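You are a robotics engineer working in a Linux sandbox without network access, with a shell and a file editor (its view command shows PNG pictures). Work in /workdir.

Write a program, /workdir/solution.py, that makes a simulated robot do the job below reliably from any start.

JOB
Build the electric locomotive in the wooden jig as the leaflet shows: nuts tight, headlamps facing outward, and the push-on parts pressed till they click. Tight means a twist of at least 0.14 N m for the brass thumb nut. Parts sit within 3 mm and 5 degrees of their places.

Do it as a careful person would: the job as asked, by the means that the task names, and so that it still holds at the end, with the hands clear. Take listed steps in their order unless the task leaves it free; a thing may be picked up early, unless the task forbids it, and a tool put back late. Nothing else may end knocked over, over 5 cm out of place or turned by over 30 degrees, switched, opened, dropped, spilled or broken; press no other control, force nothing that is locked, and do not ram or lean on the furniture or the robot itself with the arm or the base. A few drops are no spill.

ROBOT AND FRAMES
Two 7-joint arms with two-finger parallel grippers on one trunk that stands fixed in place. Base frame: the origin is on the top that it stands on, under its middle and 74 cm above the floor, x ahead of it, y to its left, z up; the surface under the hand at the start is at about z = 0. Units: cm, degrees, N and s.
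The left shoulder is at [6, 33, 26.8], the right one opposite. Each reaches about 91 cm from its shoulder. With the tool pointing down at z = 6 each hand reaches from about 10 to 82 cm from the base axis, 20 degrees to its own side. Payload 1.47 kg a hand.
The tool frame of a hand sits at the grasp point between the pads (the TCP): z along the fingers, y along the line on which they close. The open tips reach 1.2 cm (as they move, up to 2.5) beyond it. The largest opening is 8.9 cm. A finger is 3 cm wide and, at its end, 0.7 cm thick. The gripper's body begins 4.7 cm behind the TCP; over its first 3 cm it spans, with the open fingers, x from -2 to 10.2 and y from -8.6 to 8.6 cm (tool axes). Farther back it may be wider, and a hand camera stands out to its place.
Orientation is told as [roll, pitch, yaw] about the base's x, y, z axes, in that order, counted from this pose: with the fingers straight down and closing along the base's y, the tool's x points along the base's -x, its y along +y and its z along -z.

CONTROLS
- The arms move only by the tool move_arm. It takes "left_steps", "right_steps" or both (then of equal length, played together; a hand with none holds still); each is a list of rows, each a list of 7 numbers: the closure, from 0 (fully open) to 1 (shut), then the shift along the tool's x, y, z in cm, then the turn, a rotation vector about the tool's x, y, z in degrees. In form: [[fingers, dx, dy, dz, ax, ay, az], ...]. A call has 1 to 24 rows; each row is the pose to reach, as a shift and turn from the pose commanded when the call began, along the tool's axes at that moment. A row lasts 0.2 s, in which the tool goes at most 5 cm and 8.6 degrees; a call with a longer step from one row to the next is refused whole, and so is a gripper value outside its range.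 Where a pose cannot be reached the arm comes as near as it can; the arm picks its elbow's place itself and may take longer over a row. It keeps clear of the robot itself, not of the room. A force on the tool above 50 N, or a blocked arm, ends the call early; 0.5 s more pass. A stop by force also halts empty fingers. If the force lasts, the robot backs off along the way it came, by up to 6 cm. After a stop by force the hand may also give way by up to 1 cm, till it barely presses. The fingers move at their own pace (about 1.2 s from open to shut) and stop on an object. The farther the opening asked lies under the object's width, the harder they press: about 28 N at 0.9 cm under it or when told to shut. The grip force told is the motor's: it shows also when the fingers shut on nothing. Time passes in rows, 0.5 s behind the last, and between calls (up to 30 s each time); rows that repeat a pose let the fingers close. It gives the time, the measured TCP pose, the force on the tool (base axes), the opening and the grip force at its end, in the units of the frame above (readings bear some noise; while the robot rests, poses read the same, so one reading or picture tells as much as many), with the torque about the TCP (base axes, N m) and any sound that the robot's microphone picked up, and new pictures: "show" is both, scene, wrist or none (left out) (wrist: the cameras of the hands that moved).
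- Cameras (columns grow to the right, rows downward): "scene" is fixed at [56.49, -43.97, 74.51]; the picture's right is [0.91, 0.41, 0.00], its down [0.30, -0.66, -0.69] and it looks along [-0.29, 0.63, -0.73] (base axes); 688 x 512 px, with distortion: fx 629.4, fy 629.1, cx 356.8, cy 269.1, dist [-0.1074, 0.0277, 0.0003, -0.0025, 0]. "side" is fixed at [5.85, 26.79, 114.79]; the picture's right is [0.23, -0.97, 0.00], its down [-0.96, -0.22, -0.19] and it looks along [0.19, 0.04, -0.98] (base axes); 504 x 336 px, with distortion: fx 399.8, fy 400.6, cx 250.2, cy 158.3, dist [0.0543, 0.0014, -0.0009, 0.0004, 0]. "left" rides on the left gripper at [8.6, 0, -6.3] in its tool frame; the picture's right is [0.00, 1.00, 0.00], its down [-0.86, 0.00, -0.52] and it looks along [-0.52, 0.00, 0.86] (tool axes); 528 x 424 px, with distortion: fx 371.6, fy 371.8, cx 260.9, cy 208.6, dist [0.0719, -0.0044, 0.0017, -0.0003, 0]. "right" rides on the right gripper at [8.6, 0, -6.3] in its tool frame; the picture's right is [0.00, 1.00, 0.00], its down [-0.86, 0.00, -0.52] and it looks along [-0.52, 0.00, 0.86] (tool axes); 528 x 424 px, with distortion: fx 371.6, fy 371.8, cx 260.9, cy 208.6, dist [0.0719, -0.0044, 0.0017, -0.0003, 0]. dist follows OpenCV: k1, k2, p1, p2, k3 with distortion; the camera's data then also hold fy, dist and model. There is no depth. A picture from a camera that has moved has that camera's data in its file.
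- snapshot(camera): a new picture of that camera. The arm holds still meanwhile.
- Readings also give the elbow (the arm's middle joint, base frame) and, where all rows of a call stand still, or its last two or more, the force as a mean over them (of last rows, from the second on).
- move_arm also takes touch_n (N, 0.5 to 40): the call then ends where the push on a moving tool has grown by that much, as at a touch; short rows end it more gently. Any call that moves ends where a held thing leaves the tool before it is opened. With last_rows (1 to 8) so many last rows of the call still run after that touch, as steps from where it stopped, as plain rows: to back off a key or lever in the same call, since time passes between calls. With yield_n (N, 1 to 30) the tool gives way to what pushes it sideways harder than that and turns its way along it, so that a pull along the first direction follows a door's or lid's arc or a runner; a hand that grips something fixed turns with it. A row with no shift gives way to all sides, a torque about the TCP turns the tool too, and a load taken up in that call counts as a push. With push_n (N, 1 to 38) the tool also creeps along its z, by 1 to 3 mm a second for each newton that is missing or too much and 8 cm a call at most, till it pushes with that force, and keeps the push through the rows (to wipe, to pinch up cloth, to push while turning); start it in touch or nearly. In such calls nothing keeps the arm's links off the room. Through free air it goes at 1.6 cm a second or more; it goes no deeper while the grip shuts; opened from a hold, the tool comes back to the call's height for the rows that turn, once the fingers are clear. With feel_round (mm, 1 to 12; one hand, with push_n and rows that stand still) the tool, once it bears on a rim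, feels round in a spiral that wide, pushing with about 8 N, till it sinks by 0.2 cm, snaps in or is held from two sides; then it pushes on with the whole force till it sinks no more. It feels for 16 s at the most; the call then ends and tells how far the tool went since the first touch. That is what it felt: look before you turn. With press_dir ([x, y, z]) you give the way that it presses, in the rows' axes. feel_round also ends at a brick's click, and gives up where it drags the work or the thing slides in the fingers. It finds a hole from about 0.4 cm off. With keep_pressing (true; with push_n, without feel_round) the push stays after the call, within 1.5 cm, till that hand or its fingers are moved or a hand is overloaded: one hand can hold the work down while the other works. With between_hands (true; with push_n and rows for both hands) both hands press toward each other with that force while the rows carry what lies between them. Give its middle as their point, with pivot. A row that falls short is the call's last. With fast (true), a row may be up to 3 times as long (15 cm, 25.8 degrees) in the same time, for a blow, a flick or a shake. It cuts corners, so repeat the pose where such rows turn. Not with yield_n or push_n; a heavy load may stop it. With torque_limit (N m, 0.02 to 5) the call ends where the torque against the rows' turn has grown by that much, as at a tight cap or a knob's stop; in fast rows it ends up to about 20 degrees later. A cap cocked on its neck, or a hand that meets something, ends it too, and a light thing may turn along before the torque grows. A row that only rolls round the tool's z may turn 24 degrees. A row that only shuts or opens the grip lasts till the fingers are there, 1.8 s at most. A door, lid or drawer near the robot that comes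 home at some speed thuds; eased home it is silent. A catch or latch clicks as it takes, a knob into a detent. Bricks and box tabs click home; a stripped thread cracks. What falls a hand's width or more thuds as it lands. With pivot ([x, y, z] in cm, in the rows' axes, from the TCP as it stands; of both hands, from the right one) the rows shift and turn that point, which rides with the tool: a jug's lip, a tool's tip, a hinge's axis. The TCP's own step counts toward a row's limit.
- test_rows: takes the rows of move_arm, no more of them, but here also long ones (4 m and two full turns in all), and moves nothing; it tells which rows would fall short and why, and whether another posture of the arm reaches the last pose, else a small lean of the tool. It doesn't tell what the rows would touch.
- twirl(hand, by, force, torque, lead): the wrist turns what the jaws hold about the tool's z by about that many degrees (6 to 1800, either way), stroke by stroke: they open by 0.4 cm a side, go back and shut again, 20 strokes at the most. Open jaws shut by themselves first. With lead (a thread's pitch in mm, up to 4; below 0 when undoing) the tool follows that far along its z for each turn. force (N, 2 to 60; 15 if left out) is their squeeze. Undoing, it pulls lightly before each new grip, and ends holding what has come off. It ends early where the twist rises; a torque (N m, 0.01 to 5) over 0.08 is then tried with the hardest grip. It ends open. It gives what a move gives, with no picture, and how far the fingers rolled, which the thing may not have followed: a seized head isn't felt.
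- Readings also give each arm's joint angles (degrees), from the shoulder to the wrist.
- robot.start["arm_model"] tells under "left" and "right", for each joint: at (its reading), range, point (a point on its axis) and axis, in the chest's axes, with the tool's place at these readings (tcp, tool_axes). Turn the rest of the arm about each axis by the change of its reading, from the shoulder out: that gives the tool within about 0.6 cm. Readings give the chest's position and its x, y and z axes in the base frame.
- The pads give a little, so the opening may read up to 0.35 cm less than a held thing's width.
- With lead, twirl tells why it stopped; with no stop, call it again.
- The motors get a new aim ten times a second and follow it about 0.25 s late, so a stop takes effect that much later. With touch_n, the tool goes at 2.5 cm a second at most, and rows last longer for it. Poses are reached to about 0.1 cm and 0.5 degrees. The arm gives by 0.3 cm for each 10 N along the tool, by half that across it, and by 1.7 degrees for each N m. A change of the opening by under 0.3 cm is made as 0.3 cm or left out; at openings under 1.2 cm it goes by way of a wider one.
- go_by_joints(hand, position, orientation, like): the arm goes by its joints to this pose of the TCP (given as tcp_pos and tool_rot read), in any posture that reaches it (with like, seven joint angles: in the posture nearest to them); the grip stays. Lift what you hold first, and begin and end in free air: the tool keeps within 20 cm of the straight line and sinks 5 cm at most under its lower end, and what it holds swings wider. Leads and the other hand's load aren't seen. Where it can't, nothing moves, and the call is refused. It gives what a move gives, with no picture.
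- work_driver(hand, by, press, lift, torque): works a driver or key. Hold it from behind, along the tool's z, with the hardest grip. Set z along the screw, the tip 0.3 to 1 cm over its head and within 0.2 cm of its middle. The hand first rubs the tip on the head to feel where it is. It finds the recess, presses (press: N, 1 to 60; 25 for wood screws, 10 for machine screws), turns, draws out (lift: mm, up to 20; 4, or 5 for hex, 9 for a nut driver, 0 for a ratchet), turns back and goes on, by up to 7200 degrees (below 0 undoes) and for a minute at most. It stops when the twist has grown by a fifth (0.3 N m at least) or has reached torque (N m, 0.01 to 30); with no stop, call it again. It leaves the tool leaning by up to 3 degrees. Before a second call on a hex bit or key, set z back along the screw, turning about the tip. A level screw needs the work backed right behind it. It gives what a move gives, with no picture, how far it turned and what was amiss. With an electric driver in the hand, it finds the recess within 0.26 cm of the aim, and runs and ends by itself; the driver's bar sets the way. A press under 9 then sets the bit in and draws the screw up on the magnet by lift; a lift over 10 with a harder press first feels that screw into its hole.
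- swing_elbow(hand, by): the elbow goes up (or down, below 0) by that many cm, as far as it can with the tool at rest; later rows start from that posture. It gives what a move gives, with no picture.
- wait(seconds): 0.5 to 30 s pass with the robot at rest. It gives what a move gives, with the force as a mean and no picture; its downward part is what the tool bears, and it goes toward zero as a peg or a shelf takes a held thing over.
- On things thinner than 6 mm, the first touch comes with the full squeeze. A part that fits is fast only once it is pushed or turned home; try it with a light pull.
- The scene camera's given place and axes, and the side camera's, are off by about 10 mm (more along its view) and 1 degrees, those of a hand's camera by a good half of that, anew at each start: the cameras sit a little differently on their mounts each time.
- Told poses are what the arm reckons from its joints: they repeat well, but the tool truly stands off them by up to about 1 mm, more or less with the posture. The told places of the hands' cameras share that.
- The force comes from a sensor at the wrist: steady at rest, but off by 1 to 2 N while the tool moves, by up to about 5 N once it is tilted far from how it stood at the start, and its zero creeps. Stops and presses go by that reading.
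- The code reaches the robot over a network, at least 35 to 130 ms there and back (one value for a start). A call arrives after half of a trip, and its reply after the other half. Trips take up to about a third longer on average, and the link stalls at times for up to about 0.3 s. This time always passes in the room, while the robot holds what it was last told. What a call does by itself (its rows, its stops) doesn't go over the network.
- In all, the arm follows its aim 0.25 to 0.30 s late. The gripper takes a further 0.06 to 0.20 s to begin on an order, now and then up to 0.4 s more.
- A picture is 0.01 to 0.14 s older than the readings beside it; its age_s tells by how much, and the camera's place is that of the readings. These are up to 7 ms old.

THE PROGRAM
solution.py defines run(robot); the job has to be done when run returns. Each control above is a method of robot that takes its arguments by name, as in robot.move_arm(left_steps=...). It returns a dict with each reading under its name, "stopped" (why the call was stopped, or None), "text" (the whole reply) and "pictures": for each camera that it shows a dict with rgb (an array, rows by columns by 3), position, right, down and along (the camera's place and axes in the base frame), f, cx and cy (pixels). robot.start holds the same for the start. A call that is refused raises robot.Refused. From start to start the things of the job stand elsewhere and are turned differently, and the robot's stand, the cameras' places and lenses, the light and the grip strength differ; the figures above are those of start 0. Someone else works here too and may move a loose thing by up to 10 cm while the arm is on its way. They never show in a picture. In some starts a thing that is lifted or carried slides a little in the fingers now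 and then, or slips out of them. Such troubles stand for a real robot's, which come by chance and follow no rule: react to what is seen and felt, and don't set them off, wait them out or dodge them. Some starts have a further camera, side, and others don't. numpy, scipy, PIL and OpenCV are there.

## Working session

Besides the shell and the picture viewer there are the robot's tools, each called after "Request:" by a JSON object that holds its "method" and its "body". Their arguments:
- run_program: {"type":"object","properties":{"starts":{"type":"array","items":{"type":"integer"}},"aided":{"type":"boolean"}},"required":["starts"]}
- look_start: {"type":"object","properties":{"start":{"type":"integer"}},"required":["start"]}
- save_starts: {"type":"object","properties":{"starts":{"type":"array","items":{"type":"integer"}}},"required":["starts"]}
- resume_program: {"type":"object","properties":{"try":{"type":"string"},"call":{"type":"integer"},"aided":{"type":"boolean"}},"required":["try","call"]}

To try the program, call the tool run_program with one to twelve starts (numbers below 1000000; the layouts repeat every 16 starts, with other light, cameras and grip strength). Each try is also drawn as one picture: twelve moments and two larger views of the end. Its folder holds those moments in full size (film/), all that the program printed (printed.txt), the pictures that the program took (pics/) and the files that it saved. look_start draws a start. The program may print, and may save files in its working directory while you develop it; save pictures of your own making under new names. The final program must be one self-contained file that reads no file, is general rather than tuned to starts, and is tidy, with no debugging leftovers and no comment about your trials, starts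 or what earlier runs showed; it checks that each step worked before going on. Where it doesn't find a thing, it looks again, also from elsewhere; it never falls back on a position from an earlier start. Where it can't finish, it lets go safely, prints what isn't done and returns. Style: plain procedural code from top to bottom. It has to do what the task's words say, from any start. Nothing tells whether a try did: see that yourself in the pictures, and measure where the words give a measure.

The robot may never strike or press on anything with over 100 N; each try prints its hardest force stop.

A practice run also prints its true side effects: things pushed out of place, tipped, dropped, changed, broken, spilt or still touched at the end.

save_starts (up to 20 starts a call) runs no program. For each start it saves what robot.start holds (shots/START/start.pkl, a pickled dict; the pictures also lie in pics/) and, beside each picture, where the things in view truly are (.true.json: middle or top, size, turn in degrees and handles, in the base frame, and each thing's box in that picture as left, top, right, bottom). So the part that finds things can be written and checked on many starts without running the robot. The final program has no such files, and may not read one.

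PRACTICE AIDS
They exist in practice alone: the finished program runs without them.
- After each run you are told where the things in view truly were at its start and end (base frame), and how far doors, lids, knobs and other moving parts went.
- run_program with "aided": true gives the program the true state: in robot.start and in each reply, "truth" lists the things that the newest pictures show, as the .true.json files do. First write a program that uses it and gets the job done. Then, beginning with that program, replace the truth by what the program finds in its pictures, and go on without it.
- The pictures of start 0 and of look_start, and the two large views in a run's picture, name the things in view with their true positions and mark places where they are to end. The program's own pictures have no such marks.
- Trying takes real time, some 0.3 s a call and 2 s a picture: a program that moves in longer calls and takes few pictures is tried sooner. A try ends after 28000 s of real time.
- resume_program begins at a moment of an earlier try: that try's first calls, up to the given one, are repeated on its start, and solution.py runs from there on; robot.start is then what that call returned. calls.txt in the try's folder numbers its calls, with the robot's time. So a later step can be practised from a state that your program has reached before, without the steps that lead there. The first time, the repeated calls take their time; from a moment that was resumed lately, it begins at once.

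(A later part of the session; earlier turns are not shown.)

```bash
cd /workdir; cat src/a_base.py src/b_solid.py src/c_parts.py
```

```text
"""Builds the model locomotive of the leaflet in its wooden jig.

The hand cameras map the table and are calibrated on the jig. Every part is then located by fitting a
geometric model to the pictures, picked up, checked in the hand, put on by feel and checked in its seat.
Units are cm, degrees and N. A pose is a 4 x 4 matrix.
"""
from functools import cache

import cv2
import numpy as np
from scipy import ndimage
from scipy.optimize import minimize
from scipy.spatial.transform import Rotation

HANDS = ("left", "right")
DOWN = np.diag([-1.0, 1.0, -1.0])
UP = np.array([0.0, 0.0, 1.0])
inv = np.linalg.inv
norm = np.linalg.norm
state = {}


# ---------------------------------------------------------------- poses

def pose(position=(0, 0, 0), turn=(0, 0, 0)):
    """A pose from a position and a rotation vector."""
    T = np.eye(4)
    T[:3, :3] = Rotation.from_rotvec(turn, degrees=True).as_matrix()
    T[:3, 3] = position
    return T


def flat(x, y, z=0.0, yaw=0.0):
    return pose((x, y, z), (0, 0, yaw))


def raised(T, height):
    return flat(0, 0, height) @ T


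def tool(position, yaw, tilt=0.0):
    """A hand pose with the fingers down; a positive tilt leans the wrist away from the camera."""
    T = flat(*position, yaw) @ pose(turn=(0, tilt, 0))
    T[:3, :3] = T[:3, :3] @ DOWN
    return T


def apply(T, points):
    return np.asarray(points) @ T[:3, :3].T + T[:3, 3]


def gap(A, B):
    """Shift and rotation vector from pose A to pose B, in the axes of A."""
    D = inv(A) @ B
    return np.r_[D[:3, 3], Rotation.from_matrix(D[:3, :3]).as_rotvec(degrees=True)]


def yaw_of(T):
    """The turn about the vertical of a hand or of an upright part."""
    return np.degrees(np.arctan2(-T[..., 0, 1], T[..., 1, 1]))


def lean_of(T):
    return np.degrees(np.arccos(np.clip(T[2, 2], -1, 1)))


def wrap(angle, period=360):
    return (angle + period / 2) % period - period / 2


def unit(v):
    return v / (norm(v, axis=-1, keepdims=True) + 1e-12)


# ---------------------------------------------------------------- solid models

def bar(axis, outline, start, end, paint, taper=1.0):
    """A convex solid: an outline in the two other axes, drawn out along one. With no length it is a mark."""
    outline = np.array(outline, float)
    top = outline.mean(0) + (outline - outline.mean(0)) * taper
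    k = "xyz".index(axis)
    mark = start == end
    start -= 0.004 * np.sign(end) * mark
    return [(np.insert(outline, k, start, axis=1), np.insert(top, k, end, axis=1), paint, mark)]


def rectangle(u0, u1, v0, v1):
    return [(u0, v0), (u1, v0), (u1, v1), (u0, v1)]


def box(x0, x1, y0, y1, z0, z1, paint):
    return bar("z", rectangle(x0, x1, y0, y1), z0, z1, paint)


def arc(u, v, radius, first, last, count):
    a = np.radians(np.linspace(first, last, count))
    return list(zip(u + radius * np.cos(a), v + radius * np.sin(a)))


def rod(axis, u, v, radius, start, end, paint, taper=1.0):
    sides = 28 if radius > 0.545 else 14
    return bar(axis, arc(u, v, radius, 0, 360, sides + 1)[:-1], start, end, paint, taper)


def pin(x, y, radius, foot, top, paint):
    return rod("z", x, y, radius, foot, top - 0.15, paint) + rod("z", x, y, radius, top - 0.15, top, paint, 0.6)


def wire(start, end, paint):
    along = unit(np.subtract(end, start))
    side = unit(np.cross(along, UP))
    ring = np.array(arc(0, 0, 0.06, 0, 315, 8)) @ np.array([side, np.cross(along, side)])
    return [(ring + start, ring + end, paint, False)]


def mirrored(axes, solids):
    for axis in axes:
        flip = np.where(np.arange(3) == "xyz".index(axis), -1, 1)
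        solids = solids + [(low * flip, high * flip, paint, mark) for low, high, paint, mark in solids]
    return solids


def depths(model, points):
    """How far each point lies outside each solid of a model (below 0 inside)."""
    return np.maximum.reduceat(points @ model["normals"].T - model["levels"], model["firsts"], axis=1)


def build_model(solids, spacing=0.15):
    """Face planes, points along the edges and points on the surface of a set of convex solids."""
    normals, levels, firsts, edges, skin = [], [], [], [], []
    for number, (low, high, paint, mark) in enumerate(solids):
        n = len(low)
        middle = (low + high).mean(0) / 2
        faces = [np.array([low[i], low[(i + 1) % n], high[(i + 1) % n], high[i]]) for i in range(n)] + [low, high]
        centres = np.array([face.mean(0) for face in faces])
        areas = np.array([np.cross(face, np.roll(face, -1, 0)).sum(0) / 2 for face in faces])
        out = unit(areas) * np.sign(((centres - middle) * areas).sum(1, keepdims=True))
        firsts.append(len(normals))
        normals += list(out)
        levels += list((out * centres).sum(1))
        lines = [(high[i], high[(i + 1) % n], i, n + 1) for i in range(n)]
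        if not mark:
            lines += [(low[i], low[(i + 1) % n], i, n) for i in range(n)]
            lines += [(low[i], high[i], i, (i - 1) % n) for i in range(n)]
        for a, b, f, g in lines:
            count = int(np.ceil(norm(b - a) / spacing))
            along = unit(b - a)
            inward = [unit(centres[k] - a - along * ((centres[k] - a) @ along)) for k in (f, g)]
            facts = np.r_[along, out[n + 1 if mark else f], out[g], inward[0], inward[1], number, norm(b - a) / count]
            edges += [np.r_[a + (b - a) * (k + 0.5) / count, facts] for k in range(count)]
        for k in [n + 1] if mark else range(n + 2):
            face = faces[k]
            count = max(1, int(norm(areas[k]) / (1.5 * spacing) ** 2))
            fans = np.cumsum(norm(np.cross(face - centres[k], np.roll(face, -1, 0) - centres[k]), axis=1))
            u, v = (np.arange(count) + 0.5) / count, (np.arange(count) * 0.618 + 0.45) % 1
            i = np.searchsorted(fans, u * fans[-1])
            w = ((u * fans[-1] - np.r_[0, fans][i]) / np.diff(np.r_[0, fans])[i])[:, None]
            rim = face[i] * (1 - w) + face[(i + 1) % len(face)] * w
            points = centres[k] + (rim - centres[k]) * np.sqrt(v)[:, None]
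            skin.append(np.c_[points, np.tile(np.r_[out[k], number, norm(areas[k]) / count], (count, 1))])
    corners = [np.vstack(solid[:2]) for solid in solids]
    model = dict(normals=np.array(normals), levels=np.array(levels), firsts=np.array(firsts), corners=corners,
                 paints=np.array([solid[2] for solid in solids]), marks=np.array([solid[3] for solid in solids]),
                 low=np.vstack(corners).min(0), high=np.vstack(corners).max(0))
    edges, skin = np.array(edges), np.vstack(skin)
    owner = edges[:, 18].astype(int)
    others = (np.arange(len(solids)) != owner[:, None]) & ~model["marks"]
    alike = model["paints"] == model["paints"][owner][:, None]
    real, bare = model["marks"][owner], []
    for out, inward in ((edges[:, 6:9], edges[:, 12:15]), (edges[:, 9:12], edges[:, 15:18])):
        def within(rise, run):
            return (depths(model, edges[:, :3] + 0.012 * out * rise + 0.03 * inward * run) < 0) & others
        bare.append(~within(1, 1).any(1))
        real = real | bare[-1] & ((~(within(-1, -1) & alike).any(1)) | within(1, -1).any(1))
    sharp = ((edges[:, 6:9] * edges[:, 9:12]).sum(1) < 0.85) | model["marks"][owner]
    edges[~bare[0], 6:9], edges[~bare[1], 9:12] = edges[~bare[0], 9:12], edges[~bare[1], 6:9]
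    edges = edges[real]
    model.update(edge=edges[:, :3], along=edges[:, 3:6], side_a=edges[:, 6:9], side_b=edges[:, 9:12],
                 owner=owner[real], length=edges[:, 19], sharp=sharp[real])
    owner = skin[:, 6].astype(int)
    covering = np.where(model["marks"], np.arange(len(solids)) > owner[:, None], np.arange(len(solids)) != owner[:, None])
    under = depths(model, skin[:, :3] + 0.003 * skin[:, 3:6]) < np.where(model["marks"], 0.02, 0)
    skin = skin[~(under & covering).any(1)]
    model.update(skin=skin[:, :3], facing=skin[:, 3:6], skin_owner=skin[:, 6].astype(int), area=skin[:, 7],
                 centre=np.average(skin[:, :3], 0, skin[:, 7]))
    model["limits"] = np.float32([PAINTS[paint] for paint in model["paints"]])[model["skin_owner"]]
    return model


def hidden(model, points, eye, owner=None):
    """Which points a model hides from an eye, all in the model's axes."""
    ray = eye - points
    start = points + 0.03 * unit(ray)
    with np.errstate(divide="ignore", invalid="ignore"):
        a, b = (model["low"] - start) / ray, (model["high"] - start) / ray
    near = np.minimum(a, b).max(1).clip(0) < np.maximum(a, b).min(1).clip(None, 1)
    normals, levels = model["normals"].astype(np.float32), model["levels"].astype(np.float32)
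    here = start[near].astype(np.float32) @ normals.T - levels
    there = normals @ eye.astype(np.float32) - levels
    with np.errstate(divide="ignore", invalid="ignore"):
        cross = here / (here - there)
    enter = np.maximum.reduceat(np.where(here > 0, np.where(there > 0, 2, cross), 0), model["firsts"], axis=1)
    leave = np.minimum.reduceat(np.where((here <= 0) & (there > 0), cross, 1), model["firsts"], axis=1)
    hit = (enter < leave) & ~model["marks"]
    if owner is not None:
        hit[np.arange(len(hit)), owner[near]] = False
    near[near] = hit.any(1)
    return near


# ---------------------------------------------------------------- the parts
# Each stands upright on z = 0 with x along the locomotive; bonnet, coupling and lamp face +x.

def shape_finger():
    pad = arc(1.13, -0.45, 0.34, 0, 90, 4) + arc(-1.13, -0.45, 0.34, 90, 180, 4) + [(-1.46, -3.6), (1.46, -3.6)]
    plate = arc(1.13, -0.37, 0.44, 0, 90, 4) + arc(-1.13, -0.37, 0.44, 90, 180, 4) + [(-1.56, -4.0), (1.56, -4.0)]
    return (bar("y", pad, 0, 0.22, "black") + bar("y", plate, 0.22, 0.71, "black")
            + box(-0.85, 0.85, 0.71, 1.34, -5.0, -1.15, "black"))


def shape_leaflet():
    return bar("y", [(0, 0), (18.3, 0), (18.3, 26.3), (14.0, 26.3)], -21.0, 21.0, "paper")


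def shape_jig():
    cheek = [(1.25, 2.6), (1.88, 2.6), (1.88, 3.75), (1.55, 3.75), (1.25, 3.15)]
    stop = [(8.45, 2.6), (9.08, 2.6), (9.08, 3.75), (8.75, 3.75), (8.45, 3.15)]
    return (box(-11.5, 11.5, -3.8, 3.8, 0, 1.2, "beech")
            + mirrored("x", box(6.2, 9.08, -1.88, 1.88, 1.2, 2.6, "beech") + bar("y", stop, -1.18, 1.18, "beech"))
            + mirrored("xy", bar("x", cheek, 6.2, 8.22, "beech") + rod("z", 10.4, 2.7, 0.38, 1.25, 1.25, "steel")))


def shape_chassis():
    inner = [(1.4, 0.75), (3.36, 0.75), (3.36, 2.15), (3.1, 2.8), (1.4, 2.8)]
    outer = [(3.84, 0.75), (5.0, 0.75), (5.0, 2.8), (4.1, 2.8), (3.84, 2.15)]
    return (box(-5.0, 5.0, -0.9, 0.9, 0, 0.3, "grey") + box(-2.2, 2.2, -0.9, 0.9, 0.3, 1.2, "grey")
            + mirrored("y", box(-5.0, 5.0, 0.9, 1.2, 0, 0.75, "grey") + box(-1.4, 1.4, 0.9, 1.2, 0.75, 1.52, "grey"))
            + mirrored("xy", bar("y", inner, 0.9, 1.2, "grey") + bar("y", outer, 0.9, 1.2, "grey"))
            + mirrored("x", box(5.0, 8.4, -1.2, 1.2, 0, 2.8, "grey") + box(2.2, 2.4, -0.9, 0.9, 0.3, 1.92, "grey")
                       + pin(6.4, 0, 0.25, 2.8, 5.5, "steel")))


def shape_wheelset():
    wheel = (rod("y", 0, 1.45, 1.45, 1.44, 1.52, "steel") + rod("y", 0, 1.45, 1.3, 1.52, 1.9, "steel")
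             + rod("y", 0, 1.45, 1.12, 1.9, 1.9, "red") + rod("y", 0, 1.45, 0.78, 1.44, 1.25, "black", 0.3))
    return (mirrored("y", wheel) + rod("y", 0, 1.45, 0.2, -1.25, 1.25, "steel")
            + rod("y", 0, 1.45, 0.78, -0.25, 0.25, "brass"))


def shape_motor():
    can = [(0.85, 0.3), (0.85, 1.7), (0.6, 2.0), (-0.6, 2.0), (-0.85, 1.7), (-0.85, 0.3), (-0.6, 0), (0.6, 0)]
    end = (bar("x", can, 1.71, 1.99, "black") + rod("x", 0, 1.0, 0.1, 1.99, 2.9, "steel")
           + rod("x", 0, 1.0, 0.38, 2.9, 4.5, "brass"))
    return bar("x", can, -1.71, 1.71, "steel") + mirrored("x", end) + box(-0.9, 0.9, -0.35, 0.35, 2.0, 2.0, "brass")


def shape_footplate():
    end = (box(2.42, 10.0, -2.9, 2.9, 1.3, 1.6, "black") + rod("z", 6.4, 0, 0.31, 1.6, 1.6, "dark")
           + bar("y", [(3.3, 1.6), (3.66, 1.6), (3.5, 2.11), (3.41, 2.11)], -1.91, 1.91, "black")
           + bar("y", [(8.52, 1.6), (8.85, 1.6), (8.66, 2.11), (8.55, 2.11)], -1.91, 1.91, "black")
           + box(9.7, 10.0, -2.9, 2.9, 0, 1.3, "red") + box(10.0, 11.3, -0.6, 0.6, 0.15, 0.48, "black")
           + pin(10.75, 0, 0.18, 0.48, 1.4, "steel"))
    side = (box(-2.42, 2.42, 1.01, 2.9, 1.3, 1.6, "black") + box(-9.7, 9.7, 2.7, 2.9, 0.7, 1.3, "black")
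            + pin(0, 1.55, 0.18, 1.6, 2.25, "brass")
            + bar("x", [(2.2, 1.6), (2.53, 1.6), (2.41, 2.11), (2.3, 2.11)], -2.6, 2.6, "black"))
    buffer = rod("x", 2.05, 0.62, 0.17, 10.0, 10.55, "black") + rod("x", 2.05, 0.62, 0.41, 10.55, 10.74, "black")
    return mirrored("x", end) + mirrored("y", side) + mirrored("xy", buffer)


def shape_disc():
    return (rod("z", 0, 0, 1.7, 0, 1.4, "grey") + rod("z", 0, 0, 0.28, 1.4, 1.4, "dark")
            + rod("z", 0, 0, 0.28, -0.001, -0.001, "dark"))


def shape_nut():
    return (rod("z", 0, 0, 0.76, 0, 0.22, "brass") + rod("z", 0, 0, 1.1, 0.22, 1.1, "brass")
            + rod("z", 0, 0, 0.28, 1.1, 1.1, "dark") + rod("z", 0, 0, 0.28, -0.001, -0.001, "dark"))


def shape_board():
    pads = box(0.65, 0.85, 1.4, 1.82, 1.0, 1.0, "steel") + box(0.95, 1.15, 1.4, 1.82, 1.0, 1.0, "steel")
    end = box(-1.3, 1.3, 1.05, 2.05, 0, 0.86, "black") + box(-0.4, 0.4, 1.29, 1.86, 1.0, 1.0, "black")
    return (box(-1.3, 1.3, -2.05, 2.05, 0.86, 1.0, "green") + mirrored("y", end) + mirrored("xy", pads)
            + pin(0, 0, 0.2, 1.0, 1.7, "brass"))


def shape_speaker():
    return (rod("z", 0, 0, 0.8, 0, 0.9, "steel") + rod("z", 0, 0, 1.1, 0.9, 1.4, "black")
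            + rod("z", 0, 0, 1.1, 1.4, 1.4, "steel") + rod("z", 0, 0, 0.94, 1.4, 1.4, "black")
            + rod("z", 0, 0, 0.22, -0.001, -0.001, "dark"))


def shape_cab():
    def windows(axis, face, spans):
        return sum((bar(axis, rectangle(a, b, 3.5, 4.67), face, face, "dark") for a, b in spans), [])
    side = (box(-2.95, 2.95, 2.55, 2.8, 0, 2.72, "red") + box(-2.95, 2.95, 2.55, 2.8, 2.72, 5.2, "cream")
            + windows("y", 2.8, [(-2.5, -1.04), (-0.73, 0.73), (1.04, 2.5)]))
    end = (box(2.7, 2.95, -2.55, 2.55, 0, 2.72, "red") + box(2.7, 2.95, -2.55, 2.55, 2.72, 5.2, "cream")
           + windows("x", 2.95, [(-2.14, -0.25), (0.25, 2.14)]))
    return mirrored("y", side) + mirrored("x", end)


def shape_bonnet():
    shell = [(-2.2, 0), (2.2, 0)] + arc(1.5, 2.5, 0.7, 0, 90, 5) + arc(-1.5, 2.5, 0.7, 90, 180, 5)
    return (bar("x", shell, -3.1, 3.1, "red") + pin(2.0, 0, 0.2, 3.2, 3.9, "brass")
            + bar("x", rectangle(-1.2, 1.2, 0.8, 2.6), 3.1, 3.1, "dark")
            + mirrored("y", bar("y", rectangle(-3.05, 3.05, 0.45, 0.75), 2.2, 2.2, "cream")))


def shape_coupling():
    return (box(-0.6, 0.6, -0.6, 0.6, 0, 1.5, "iron") + rod("z", 0, 0, 0.22, 1.5, 1.5, "dark")
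            + box(0.6, 1.8, -0.19, 0.19, 0, 0.4, "iron") + box(1.43, 1.8, -0.19, 0.19, 0.4, 1.0, "iron")
            + box(1.15, 1.43, -0.19, 0.19, 0.7, 1.0, "iron"))


def shape_roof():
    vault = [(-2.9, 0.6), (2.9, 0.6), (2.9, 1.0), (2.1, 1.25), (0.9, 1.4), (-0.9, 1.4), (-2.1, 1.25), (-2.9, 1.0)]
    return (box(-2.65, 2.65, -2.5, 2.5, 0, 0.6, "grey") + bar("x", vault, -3.3, 3.3, "grey")
            + box(-2.0, 2.0, -1.4, 1.4, 1.2, 2.1, "grey") + mirrored("x", pin(1.1, 0, 0.2, 2.1, 2.7, "steel")))


def shape_pantograph():
    base = [(1.2, 0), (1.2, 0.76), (1.06, 0.9), (-1.06, 0.9), (-1.2, 0.76), (-1.2, 0)]
    arms = (wire((0.76, 1.0, 0.9), (2.17, 0.91, 1.56), "steel") + wire((2.17, 0.91, 1.56), (0, 0.59, 2.52), "steel")
            + wire((0.2, 1.39, 2.6), (0.2, 1.79, 2.32), "red"))
    end = wire((0.2, -1.39, 2.6), (0.2, 1.39, 2.6), "red") + wire((2.17, -0.91, 1.56), (2.17, 0.91, 1.56), "steel")
    return (bar("x", base, -1.9, 1.9, "red") + mirrored("x", end + rod("z", 1.1, 0, 0.21, 0.9, 0.9, "dark"))
            + mirrored("xy", arms))


def shape_lamp():
    return (box(-0.58, 0.58, -0.58, 0.58, 0, 0.82, "black") + rod("x", 0, 1.4, 0.6, -0.44, 0.6, "black")
            + rod("x", 0, 1.4, 0.6, -0.44, -0.8, "black", 0.5) + rod("x", 0, 1.4, 0.65, 0.6, 0.7, "brass")
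            + rod("x", 0, 1.4, 0.51, 0.7, 0.7, "cream") + rod("z", 0, 0, 0.22, -0.001, -0.001, "dark"))


# Lowest and highest brightness, yellowness and redness of each paint, against the table's wood.
PAINTS = dict(black=(-9, -0.25, -0.5, 0.25, -0.13, 0.1), iron=(-1.6, 0.15, -0.5, 0.15, -0.13, 0.06),
              grey=(-1.1, 9, -0.5, -0.06, -0.13, 0.05), steel=(-1.0, 9, -0.5, 0.15, -0.11, 0.07),
              brass=(-0.8, 9, 0.08, 9, -0.3, 0.06), red=(-9, 0.3, -9, 9, 0.06, 9), green=(-9, 0.3, -9, 9, -9, -0.15),
              cream=(-1.2, 9, -0.22, 0.15, -0.1, 0.15), dark=(-9, -0.1, -9, 9, -9, 9),
              beech=(-0.8, 0.4, -0.1, 0.25, 0.028, 0.2), paper=(-1.0, 9, -0.5, -0.08, -0.12, 0.06))
MODELS = {name[6:]: build_model(make(), 0.5 if name == "shape_leaflet" else 0.15)
          for name, make in list(globals().items()) if name.startswith("shape_")}


def middle(kind, T):
    return apply(T, (MODELS[kind]["low"] + MODELS[kind]["high"]) / 2)


def extent(kind):
    return MODELS[kind]["high"] - MODELS[kind]["low"]
```

```bash
cd /workdir; cat src/d_fit.py src/e_arm.py src/f_room.py
```

```text
# ---------------------------------------------------------------- fitting models to pictures

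def told_pose(picture):
    T = pose(picture["position"])
    T[:3, :3] = Rotation.from_matrix(np.array([picture[k] for k in ("right", "down", "along")]).T).as_matrix()
    return T


def make_view(hand, picture, opening):
    return dict(hand=hand, rgb=np.ascontiguousarray(picture["rgb"], np.uint8), opening=opening,
                tool=told_pose(picture) @ inv(state["told mount"][hand]),
                focal=np.array([picture["f"], picture.get("fy", picture["f"])]),
                centre=np.array([picture["cx"], picture["cy"]]), dist=np.array(picture.get("dist", np.zeros(5)), float))


def focal(view):
    return view["focal"] * state["zoom"][view["hand"]]


def camera(view):
    return view["tool"] @ state["mount"][view["hand"]]


def project(view, points):
    """Pixels of points in the base frame; those behind or far beside the camera land outside the picture."""
    q = apply(inv(camera(view)), points)
    x, y = (np.clip(q[..., k] / np.maximum(q[..., 2], 1e-3), -1.5, 1.5) for k in (0, 1))
    k1, k2, p1, p2, k3 = view["dist"]
    r = x * x + y * y
    stretch = 1 + r * (k1 + r * (k2 + r * k3))
    u = x * stretch + 2 * p1 * x * y + p2 * (r + 2 * x * x)
    v = y * stretch + 2 * p2 * x * y + p1 * (r + 2 * y * y)
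    return np.stack([u, v], -1) * focal(view) + view["centre"]


def ground(view, pixels, height=0.0):
    """Where the rays through pixels meet a level plane."""
    lens = np.eye(3)
    lens[[0, 1], [0, 1]], lens[:2, 2] = focal(view), view["centre"]
    xy = cv2.undistortPoints(np.array(pixels, float).reshape(-1, 1, 2), lens, view["dist"]).reshape(-1, 2)
    C = camera(view)
    rays = np.c_[xy, np.ones(len(xy))] @ C[:3, :3].T
    return C[:3, 3] + rays * ((height - C[2, 3]) / np.minimum(rays[:, 2:], -1e-3))


def inside(view, pixels, margin=2):
    return ((pixels > margin) & (pixels < np.array(view["rgb"].shape[1::-1]) - 1 - margin)).all(-1)


def sample(image, pixels):
    grid = pixels.astype(np.float32).reshape(-1, pixels.shape[-2], 2)
    found = cv2.remap(image, grid, None, cv2.INTER_LINEAR, borderMode=cv2.BORDER_REPLICATE)
    return found.reshape(pixels.shape[:-1] + image.shape[2:])


def tip_depth(opening):
    """How far the fingertips reach beyond the TCP."""
    return np.sqrt(5.5 ** 2 - (opening / 2 - 0.9) ** 2) - 3.0


def finger_poses(view):
    shift = (0, view["opening"] / 2, tip_depth(view["opening"]))
    return [view["tool"] @ flat(0, 0, 0, yaw) @ pose(shift) for yaw in (0, 180)]


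def in_sight(view, points, blockers):
    """Which points in the base frame lie in the picture, behind neither the fingers nor other things."""
    eye = camera(view)[:3, 3]
    pixels = project(view, points)
    seen = inside(view, pixels, 4)
    if "screened" in view:
        seen[seen] = view["screened"][tuple(pixels[seen, ::-1].astype(int).T)] == 0
    for kind, T in list(blockers) + [("finger", F) for F in finger_poses(view)]:
        back = inv(T)
        seen[seen] = ~hidden(MODELS[kind], apply(back, points[seen]), apply(back, eye))
    return seen


def thinned(chosen, most):
    return chosen[np.linspace(0, len(chosen) - 1, most).astype(int)] if len(chosen) > most else chosen


def visible_edges(view, model, T, blockers=(), most=900):
    eye = apply(inv(T), camera(view)[:3, 3])
    ray = unit(eye - model["edge"])
    a, b = (model["side_a"] * ray).sum(1), (model["side_b"] * ray).sum(1)
    facing = np.where(model["sharp"], (a > 0) | (b > 0), a * b < 0) & (np.abs((model["along"] * ray).sum(1)) < 0.96)
    chosen = thinned(np.flatnonzero(facing), most)
    chosen = chosen[in_sight(view, apply(T, model["edge"][chosen]), blockers)]
    return chosen[~hidden(model, model["edge"][chosen], eye, model["owner"][chosen])]


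def contrast(view):
    """The picture as brightness and two strengthened colour differences."""
    if "contrast" not in view:
        mix = np.array([[0.4, 0.45, 0.15], [1.3, -1.3, 0], [0, 0.9, -0.9]], np.float32)
        image = cv2.transform(view["rgb"].astype(np.float32), mix)
        image[..., 1:] = cv2.GaussianBlur(image[..., 1:], (0, 0), 0.7)
        view["contrast"] = image
    return view["contrast"]


def edge_offsets(view, points, along, reach):
    """Searches across edges: the distance in pixels to the likeliest step, its strength and the way across."""
    pixels = project(view, points)
    tangent = unit(project(view, points + 0.02 * along) - pixels)
    across = np.c_[-tangent[:, 1], tangent[:, 0]]
    steps = np.arange(-reach - 1.5, reach + 1.6, 0.5)
    line = pixels[:, None] + steps[:, None] * across[:, None]
    profile = sum(sample(contrast(view), line + side * tangent[:, None]) for side in (-1.2, 0, 1.2)) / 3
    slope = norm(profile[:, 3:] - profile[:, :-3], axis=2)
    before, peak, after = slope[:, :-2], slope[:, 1:-1], slope[:, 2:]
    spot = steps[2:-3] + 0.25 + 0.25 * (after - before) / np.maximum(2 * peak - before - after, 1e-3)
    strength = peak / (profile[:, 2:-3, 0] + 45)
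    merit = np.where((peak >= before) & (peak > after), np.minimum(strength, 0.2) * np.exp(-(spot / reach) ** 2), 0)
    best = np.arange(len(points)), merit.argmax(1)
    found = merit[best] > 0
    return np.where(found, spot[best], reach), strength[best] * found, across


def pixel_rates(view, points, across, frame):
    """Pixels that points move across their edges for each cm and degree that they move in the axes of a frame."""
    C = camera(view)
    q = apply(inv(C), points)
    n = across * focal(view) / q[:, 2:]
    rate = np.c_[n, -(n * q[:, :2]).sum(1) / q[:, 2]] @ C[:3, :3].T @ frame[:3, :3]
    return np.c_[rate, np.radians(np.cross(apply(inv(frame), points), rate))]


def trust(strength):
    return np.clip((strength - 0.03) / 0.07, 0, 1)


def solve_robustly(rates, offsets, weights, reach, stiffness, away):
    """The step that fits most edges, held by a spring towards where the estimate began."""
    step = np.zeros(rates.shape[1])
    for scale in (reach, reach / 2, reach / 3, reach / 4):
        w = weights / (1 + ((offsets - rates @ step) / max(scale, 0.35)) ** 2) ** 2
        information = rates.T @ (rates * w[:, None]) + stiffness
        step = np.linalg.solve(information, rates.T @ (w * offsets) - stiffness @ away)
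    return step


def refine(solids, views, spread, reaches, blockers=(), most=900, axes=np.eye(4)):
    """Fits the edges of pairs of kind and pose to views, moving all of them as one.

    spread is how far they may shift and turn along the given axes, reaches how many pixels each round searches.
    Returns the change of pose and the share of the visible edges that the pictures show.
    """
    frame, change, away = axes.copy(), np.eye(4), np.zeros(6)
    frame[:3, 3] = np.mean([middle(kind, T) for kind, T in solids], 0)
    stiffness = np.diag(np.array(spread, float) ** -2)
    for turn, reach in enumerate(reaches):
        moved = [(kind, change @ T) for kind, T in solids]
        if turn in (0, len(reaches) - 2):
            chosen = [(view, k, visible_edges(view, MODELS[kind], T, moved[:k] + moved[k + 1:] + list(blockers), most))
                      for view in views for k, (kind, T) in enumerate(moved)]
        rows = []
        for view, k, i in chosen:
            model, T = MODELS[moved[k][0]], moved[k][1]
            if len(i) > 5:
                points = apply(T, model["edge"][i])
                offsets, strength, across = edge_offsets(view, points, model["along"][i] @ T[:3, :3].T, reach)
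                rows.append(np.c_[pixel_rates(view, points, across, frame), offsets, trust(strength),
                                  model["length"][i] / model["length"][i].mean()])
        if not rows:
            return change, 0.0
        rates, offsets, trusted, lengths = (np.vstack(rows)[:, k] for k in (slice(6), 6, 7, 8))
        step = solve_robustly(rates, offsets, trusted * lengths, reach, stiffness, away)
        away += step
        change = frame @ pose(step[:3], step[3:]) @ inv(frame) @ change
    leeway = 0.7 + 0.02 * norm(rates[:, :3], axis=1)
    return change, np.average(trusted * np.exp(-((offsets - rates @ step) / leeway) ** 2), weights=lengths)


def calibrate(views, things, reaches):
    """Fits the cameras' mounts and focal lengths, together with the things' poses, to those things and the fingers."""
    count = 14 + 6 * (len(things) + len(views))
    spread = np.r_[np.tile([0.6, 0.6, 1.2, 0.6, 0.6, 0.6, 0.006], 2), np.tile([2, 2, 0.03, 0.05, 0.05, 10], len(things)),
                   np.tile([0.04, 0.04, 0.04, 0.06, 0.06, 0.06], len(views))]
    away = np.zeros(count)
    away[:14] = np.ravel([np.r_[gap(state["told mount"][h], state["mount"][h]), state["zoom"][h] - 1] for h in HANDS])
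    for reach in reaches:
        rates, facts = [], []
        for v, view in enumerate(views, len(things)):
            seen = [(t, thing["kind"], thing["pose"]) for t, thing in enumerate(things)]
            for t, kind, T in seen + [(None, "finger", F) for F in finger_poses(view)]:
                model = MODELS[kind]
                i = visible_edges(view, model, T, most=1500 if kind == "jig" else 400)
                if len(i) < 10:
                    continue
                points = apply(T, model["edge"][i])
                offsets, strength, across = edge_offsets(view, points, model["along"][i] @ T[:3, :3].T, reach)
                block, first = np.zeros((len(i), count), np.float32), 7 * HANDS.index(view["hand"])
                block[:, first:first + 6] = -pixel_rates(view, points, across, camera(view))
                block[:, first + 6] = ((project(view, points) - view["centre"]) * across).sum(1)
                if t is not None:
                    block[:, 14 + 6 * t:20 + 6 * t] = pixel_rates(view, points, across, pose(T[:3, 3]))
                    block[:, 14 + 6 * v:20 + 6 * v] = -pixel_rates(view, points, across, view["tool"])
                rates.append(block)
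                facts.append(np.c_[offsets, trust(strength) * (0.1 if t is None else 1)])
        step = solve_robustly(np.vstack(rates), *np.vstack(facts).T, reach, np.diag(spread ** -2), away)
        away += step
        for hand, change in zip(HANDS, step[:14].reshape(2, 7)):
            state["mount"][hand] = state["mount"][hand] @ pose(change[:3], change[3:6])
            state["zoom"][hand] += change[6]
        changes = [pose(change[:3], change[3:]) for change in step[14:].reshape(-1, 6)]
        for thing, change in zip(things, changes):
            here = pose(thing["pose"][:3, 3])
            thing["pose"] = here @ change @ inv(here) @ thing["pose"]
        for view, change in zip(views, changes[len(things):]):
            view["tool"] = view["tool"] @ change


# ---------------------------------------------------------------- the arms

WIDEST = 8.89
STRAIGHT = (34, 0)  # the angles at which the elbow and the wrist are straight


class Trouble(Exception):
    """A step did not go as planned."""


class Refusal(Trouble):
    """The robot would not make a move."""


def command(name, **arguments):
    try:
        reply = getattr(state["robot"], name)(**arguments)
    except state["robot"].Refused as refusal:
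        raise Refusal(f"{name} was refused: {refusal}")
    if "left_tcp_pos" in reply:
        state["reading"] = reply
    state["clicks"] += "snap" in str(reply.get("heard"))
    if state["held"] and "left the tool" in str(reply.get("stopped")):
        raise Trouble(f"the {state['held']['thing']['kind']} slipped out of the fingers")
    return reply


def reading(hand, name):
    return np.array(state["reading"][f"{hand}_{name}"], float)


def hand_pose(hand):
    T = pose(reading(hand, "tcp_pos"))
    T[:3, :3] = Rotation.from_euler("xyz", reading(hand, "tool_rot"), degrees=True).as_matrix() @ DOWN
    return T


def side_of(hand):
    return 1 if hand == "left" else -1


def other(hand):
    return HANDS[hand == "left"]


def shoulder(hand):
    return np.add(state["arms"][hand]["point"][0], state["chest"])


def forward(hand, angles):
    """For rows of joint angles: the tool's poses, and a point and the axis of each joint."""
    arm = state["arms"][hand]
    turns = np.radians(np.atleast_2d(angles) - arm["at"])[..., None, None]
    T, points, axes = pose(state["chest"]), [], []
    for joint, (point, axis) in enumerate(zip(np.array(arm["point"]), unit(np.array(arm["axis"])))):
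        K = np.cross(np.eye(3), axis)
        step = np.tile(np.eye(4), (len(turns), 1, 1))
        step[:, :3, :3] += np.sin(turns[:, joint]) * K + (1 - np.cos(turns[:, joint])) * (K @ K)
        step[:, :3, 3] = point - step[:, :3, :3] @ point
        T = T @ step
        points.append(T[:, :3, :3] @ point + T[:, :3, 3])
        axes.append(T[:, :3, :3] @ axis)
    grasp = pose(arm["tcp"])
    grasp[:3, :3] = np.transpose(arm["tool_axes"])
    return T @ grasp, np.stack(points, 1), np.stack(axes, 1)


def inverse(hand, poses, near=None, margin=5):
    """Joint angles with the elbow up for tool poses, and the strain of each posture (infinite if out of reach)."""
    poses = np.reshape(poses, (-1, 4, 4))
    low, high = np.transpose(state["arms"][hand]["range"])
    low[[3, 5]] = STRAIGHT
    wrist = poses[:, :3, 3] - 25 * poses[:, :3, 2] - shoulder(hand)
    bearing, radius = np.degrees(np.arctan2(wrist[:, 1], wrist[:, 0])), norm(wrist[:, :2], axis=1)
    q = np.zeros((len(poses), 7))
    q[:, 0] = -side_of(hand) * bearing
    q[:, 1] = np.interp(radius, [20, 45, 70], [-50, 0, 55])
    q[:, 3] = np.interp(radius, [20, 45, 70], [165, 125, 55])
    q[:, 5] = 180 - q[:, 1] - q[:, 3]
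    q[:, 6] = side_of(hand) * wrap(yaw_of(poses) - bearing - 180)
    if near is not None:
        q[:] = near
    for _ in range(22):
        T, points, axes = forward(hand, q)
        twist = Rotation.from_matrix(poses[:, :3, :3] @ T[:, :3, :3].transpose(0, 2, 1)).as_rotvec()
        error = np.c_[poses[:, :3, 3] - T[:, :3, 3], 30 * twist]
        J = np.concatenate([np.cross(axes, T[:, None, :3, 3] - points), 30 * axes], 2)
        excess = np.radians(q - np.clip(q, low + 20, high - 20))
        spring = np.where(excess != 0, 0.3, 0.0)
        pull = spring * excess
        spring[:, 2] += 0.02
        pull[:, 2] += 0.02 * np.radians(q[:, 2])
        damped = J @ J.transpose(0, 2, 1) + (spring + 0.05)[:, :, None] * np.eye(7)
        step = np.degrees(np.linalg.solve(damped, J @ error[..., None] - pull[..., None])[..., 0])
        q = np.clip(q + step * np.minimum(1, 20 / (np.abs(step).max(1, keepdims=True) + 1e-9)), low + 3, high - 3)
    spare = np.minimum(q - low, high - q)
    strain = (np.clip(1 - spare / 35, 0, None) ** 2).sum(1) * 3 + (q[:, 2] / 40) ** 2 + (q[:, 4] / 90) ** 2
    usual = (np.abs(q[:, 2]) < 50) | (near is not None)
    return q, np.where((norm(error, axis=1) < 0.1) & (spare.min(1) > margin) & usual, strain, np.inf)


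def glide(hand, goal, step=4.5, hold=0, **options):
    """Moves the tool in a straight line; options go to move_arm."""
    way = gap(hand_pose(hand), goal)
    way[3:] *= norm(way[3:]) > 0.45
    count = int(max(1, np.ceil(norm(way[:3]) / step), np.ceil(norm(way[3:]) / 8)))
    if count + hold > 24:
        reply = glide(hand, hand_pose(hand) @ pose(way[:3] / 2, way[3:] / 2), step, **options)
        return reply if reply["stopped"] else glide(hand, goal, step, hold, **options)
    rows = [[state["closure"][hand], *(way * min(k / count, 1)).tolist()] for k in range(1, count + hold + 1)]
    return command("move_arm", **{hand + "_steps": rows}, **options)


def stand_still(hand, rows, **options):
    return command("move_arm", **{hand + "_steps": [[state["closure"][hand], 0, 0, 0, 0, 0, 0]] * rows}, **options)


def set_fingers(hand, opening):
    state["closure"][hand] = float(np.clip(1 - opening / WIDEST, 0, 1))
    stand_still(hand, 2)


def opening_of(hand):
    return float(reading(hand, "opening"))


def look(hand):
    command("wait", seconds=0.5)
    return make_view(hand, command("snapshot", camera=hand)["pictures"][hand], opening_of(hand))


# ---------------------------------------------------------------- keeping clear

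CELL = 0.25
CORNER = np.array([-36.0, -84.0])
GRID = CORNER + CELL * (np.stack(np.meshgrid(np.arange(512), np.arange(800), indexing="ij"), -1) + 0.5)
BALLS = np.array([7.2, 7.0, 8.2, 6.2, 6.2, 6.5, 6.5, 7.5, 6.5, 6.5, 6.5, 7.0, 5.0, 5.6, 3.5, 2.5, 3.0, 3.0])


def cells(points, size=CELL):
    i = np.floor((points[..., :2] - CORNER) / size).astype(np.int32)
    return tuple(np.clip(i[..., k], 0, int(GRID.shape[k] * CELL / size) - 1) for k in (0, 1))


def spread(heights, size, count):
    """A height map grown sideways and upward, cell by cell."""
    layers = [np.where(heights > 0, heights, -99).astype(np.float16)]
    for k in range(count):
        heights = cv2.dilate(heights, cv2.getStructuringElement(cv2.MORPH_CROSS if k % 2 else cv2.MORPH_RECT, (3, 3)))
        layers.append(np.where(heights > 0, heights + np.float32(k * size), -99).astype(np.float16))
    return np.stack(layers, -1)


def stamp(heights, kind, T):
    points = apply(T, np.vstack([MODELS[kind]["skin"], MODELS[kind]["edge"]]))
    np.maximum.at(heights, cells(points), points[:, 2])


def on_the_table(*but):
    but += (state["held"]["thing"],) if state["held"] else ()
    return [thing for thing in state["things"] if not any(thing is left_out for left_out in but)]


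def solids_of(things):
    return [(thing["kind"], thing["pose"]) for thing in things]


def obstacles(*but, planned=(), clutter=1):
    """The heights of all that stands on the table, finely for the hand and coarsely for the arm."""
    heights = state["clutter"] * clutter
    for kind, T in solids_of(on_the_table(*but)) + list(planned):
        stamp(heights, kind, T)
    coarse = heights.reshape(len(heights) // 4, 4, -1, 4).max((1, 3))
    return spread(heights, CELL, 10), spread(coarse, 1.0, 14)


def fixed_room(points):
    """How far points stay from the walls, the leaflet and the post between the arms."""
    x, y, z = np.moveaxis(points, -1, 0)
    far, left = state["walls"]
    stand = MODELS["leaflet"]
    leaflet = (apply(inv(state["leaflet"]), points) @ stand["normals"].T - stand["levels"]).max(-1) - 0.5
    foot = np.maximum(np.hypot(np.clip(np.abs(x) - 2.5, 0, None), y) - 6.5, z - 11)
    return np.minimum.reduce([far - x, left - y, leaflet, np.hypot(x, y) - 2.5, foot])


def room(layers, size, points):
    """How far points stay from all obstacles, as far as the layers tell."""
    cleared = (points[..., 2, None] > layers[cells(points, size)]).sum(-1)
    return np.minimum(np.maximum(cleared - 1, 0.1 * (cleared > 0)) * size, fixed_room(points).clip(0))


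def lattice(xs, ys, zs):
    return np.stack(np.meshgrid(xs, ys, zs), -1).reshape(-1, 3)


def finger_points(opening):
    tip, half = tip_depth(opening), opening / 2
    one = np.vstack([lattice(np.linspace(-1.5, 1.5, 7), [half, half + 0.7], [tip]),
                     lattice([-1.5, 1.5], [half, half + 0.7], tip - np.arange(0.5, 4.1, 0.7)),
                     lattice([-0.9, -0.3, 0.3, 0.9], [half + 1.4], [tip - 1.1, tip - 2.5, tip - 4])])
    return np.vstack([one, one * [1, -1, 1]])


def body_points(opening):
    knuckle, depth = np.interp(opening, [0, WIDEST], [5.6, 8.6]), np.interp(opening, [0, WIDEST], [-4.2, -6.0])
    links = [(x, y, z) for x in (-1.3, 0, 1.3) for y, z in np.linspace((opening / 2 + 1.4, tip_depth(opening) - 4),
                                                                       (knuckle, depth), 5)]
    one = np.vstack([links, lattice([-2, 0, 2], np.linspace(0, 5.2, 5), [-4.5]),
                     lattice([-3.6, 3.6], [0, 2.6, 5.2], [-11, -14]), lattice([-5.5, -3.1], [0, 1.3, 2.6], [-8.1, -11.6]),
                     lattice([4, 5.6, 7.2, 9, 10.8], [0, 1.3], [-6.2, -9.5])])
    return np.vstack([one, one * [1, -1, 1]])


def carried(poses, points):
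    return np.einsum("nab,kb->nka", poses[:, :3, :3], points) + poses[:, None, :3, 3]


def balls(hand, angles):
    """The middles of balls of radius BALLS that cover an arm from its foot to the camera and the knuckles."""
    T, joints, axes = forward(hand, angles)
    top, upper, elbow, wrist = (joints[:, k] for k in (0, 2, 3, 4))
    links = [top - 18 * UP, top - 10 * UP, top, top + 8 * axes[:, 1], top - 8 * axes[:, 1], (top + upper) / 2, upper, elbow,
             (2 * elbow + wrist) / 3, (elbow + 2 * wrist) / 3, wrist]
    ends = carried(T, np.array([(0, 0, -24), (0, 0, -16), (0, 0, -9), (0, 0, -2), (9, 0, -8), (0, 6, -5), (0, -6, -5)]))
    return np.concatenate([np.stack(links, 1), ends], 1)


def arm_room(hand, angles, maps, other_angles):
    """How far the arm stays from the room, from itself and from the other arm."""
    own, beside = balls(hand, angles), balls(other(hand), other_angles)
    apart = norm(own[:, 5:, None] - beside, axis=-1) - BALLS[5:, None] - BALLS
    folded = norm(own[:, 11:, None] - own[:, None, :3], axis=-1) - BALLS[11:, None] - BALLS[:3]
    around = np.minimum(room(maps[1], 1.0, own[:, 5:13]), own[:, 5:13, 2]) - BALLS[5:13]
    return np.minimum.reduce([apart.min((1, 2)) - 2, folded.min((1, 2)) - 1, around.min(1)])


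def hand_room(poses, points, maps, floor):
    """How far points that ride with the tool stay from obstacles; 0 where they come lower than floor."""
    if len(poses) > 200:
        return np.concatenate([hand_room(some, points, maps, floor) for some in np.array_split(poses, 2)])
    points = carried(poses, points)
    return np.where(points[..., 2] > floor, room(maps[0], CELL, points), 0).min(1)
```

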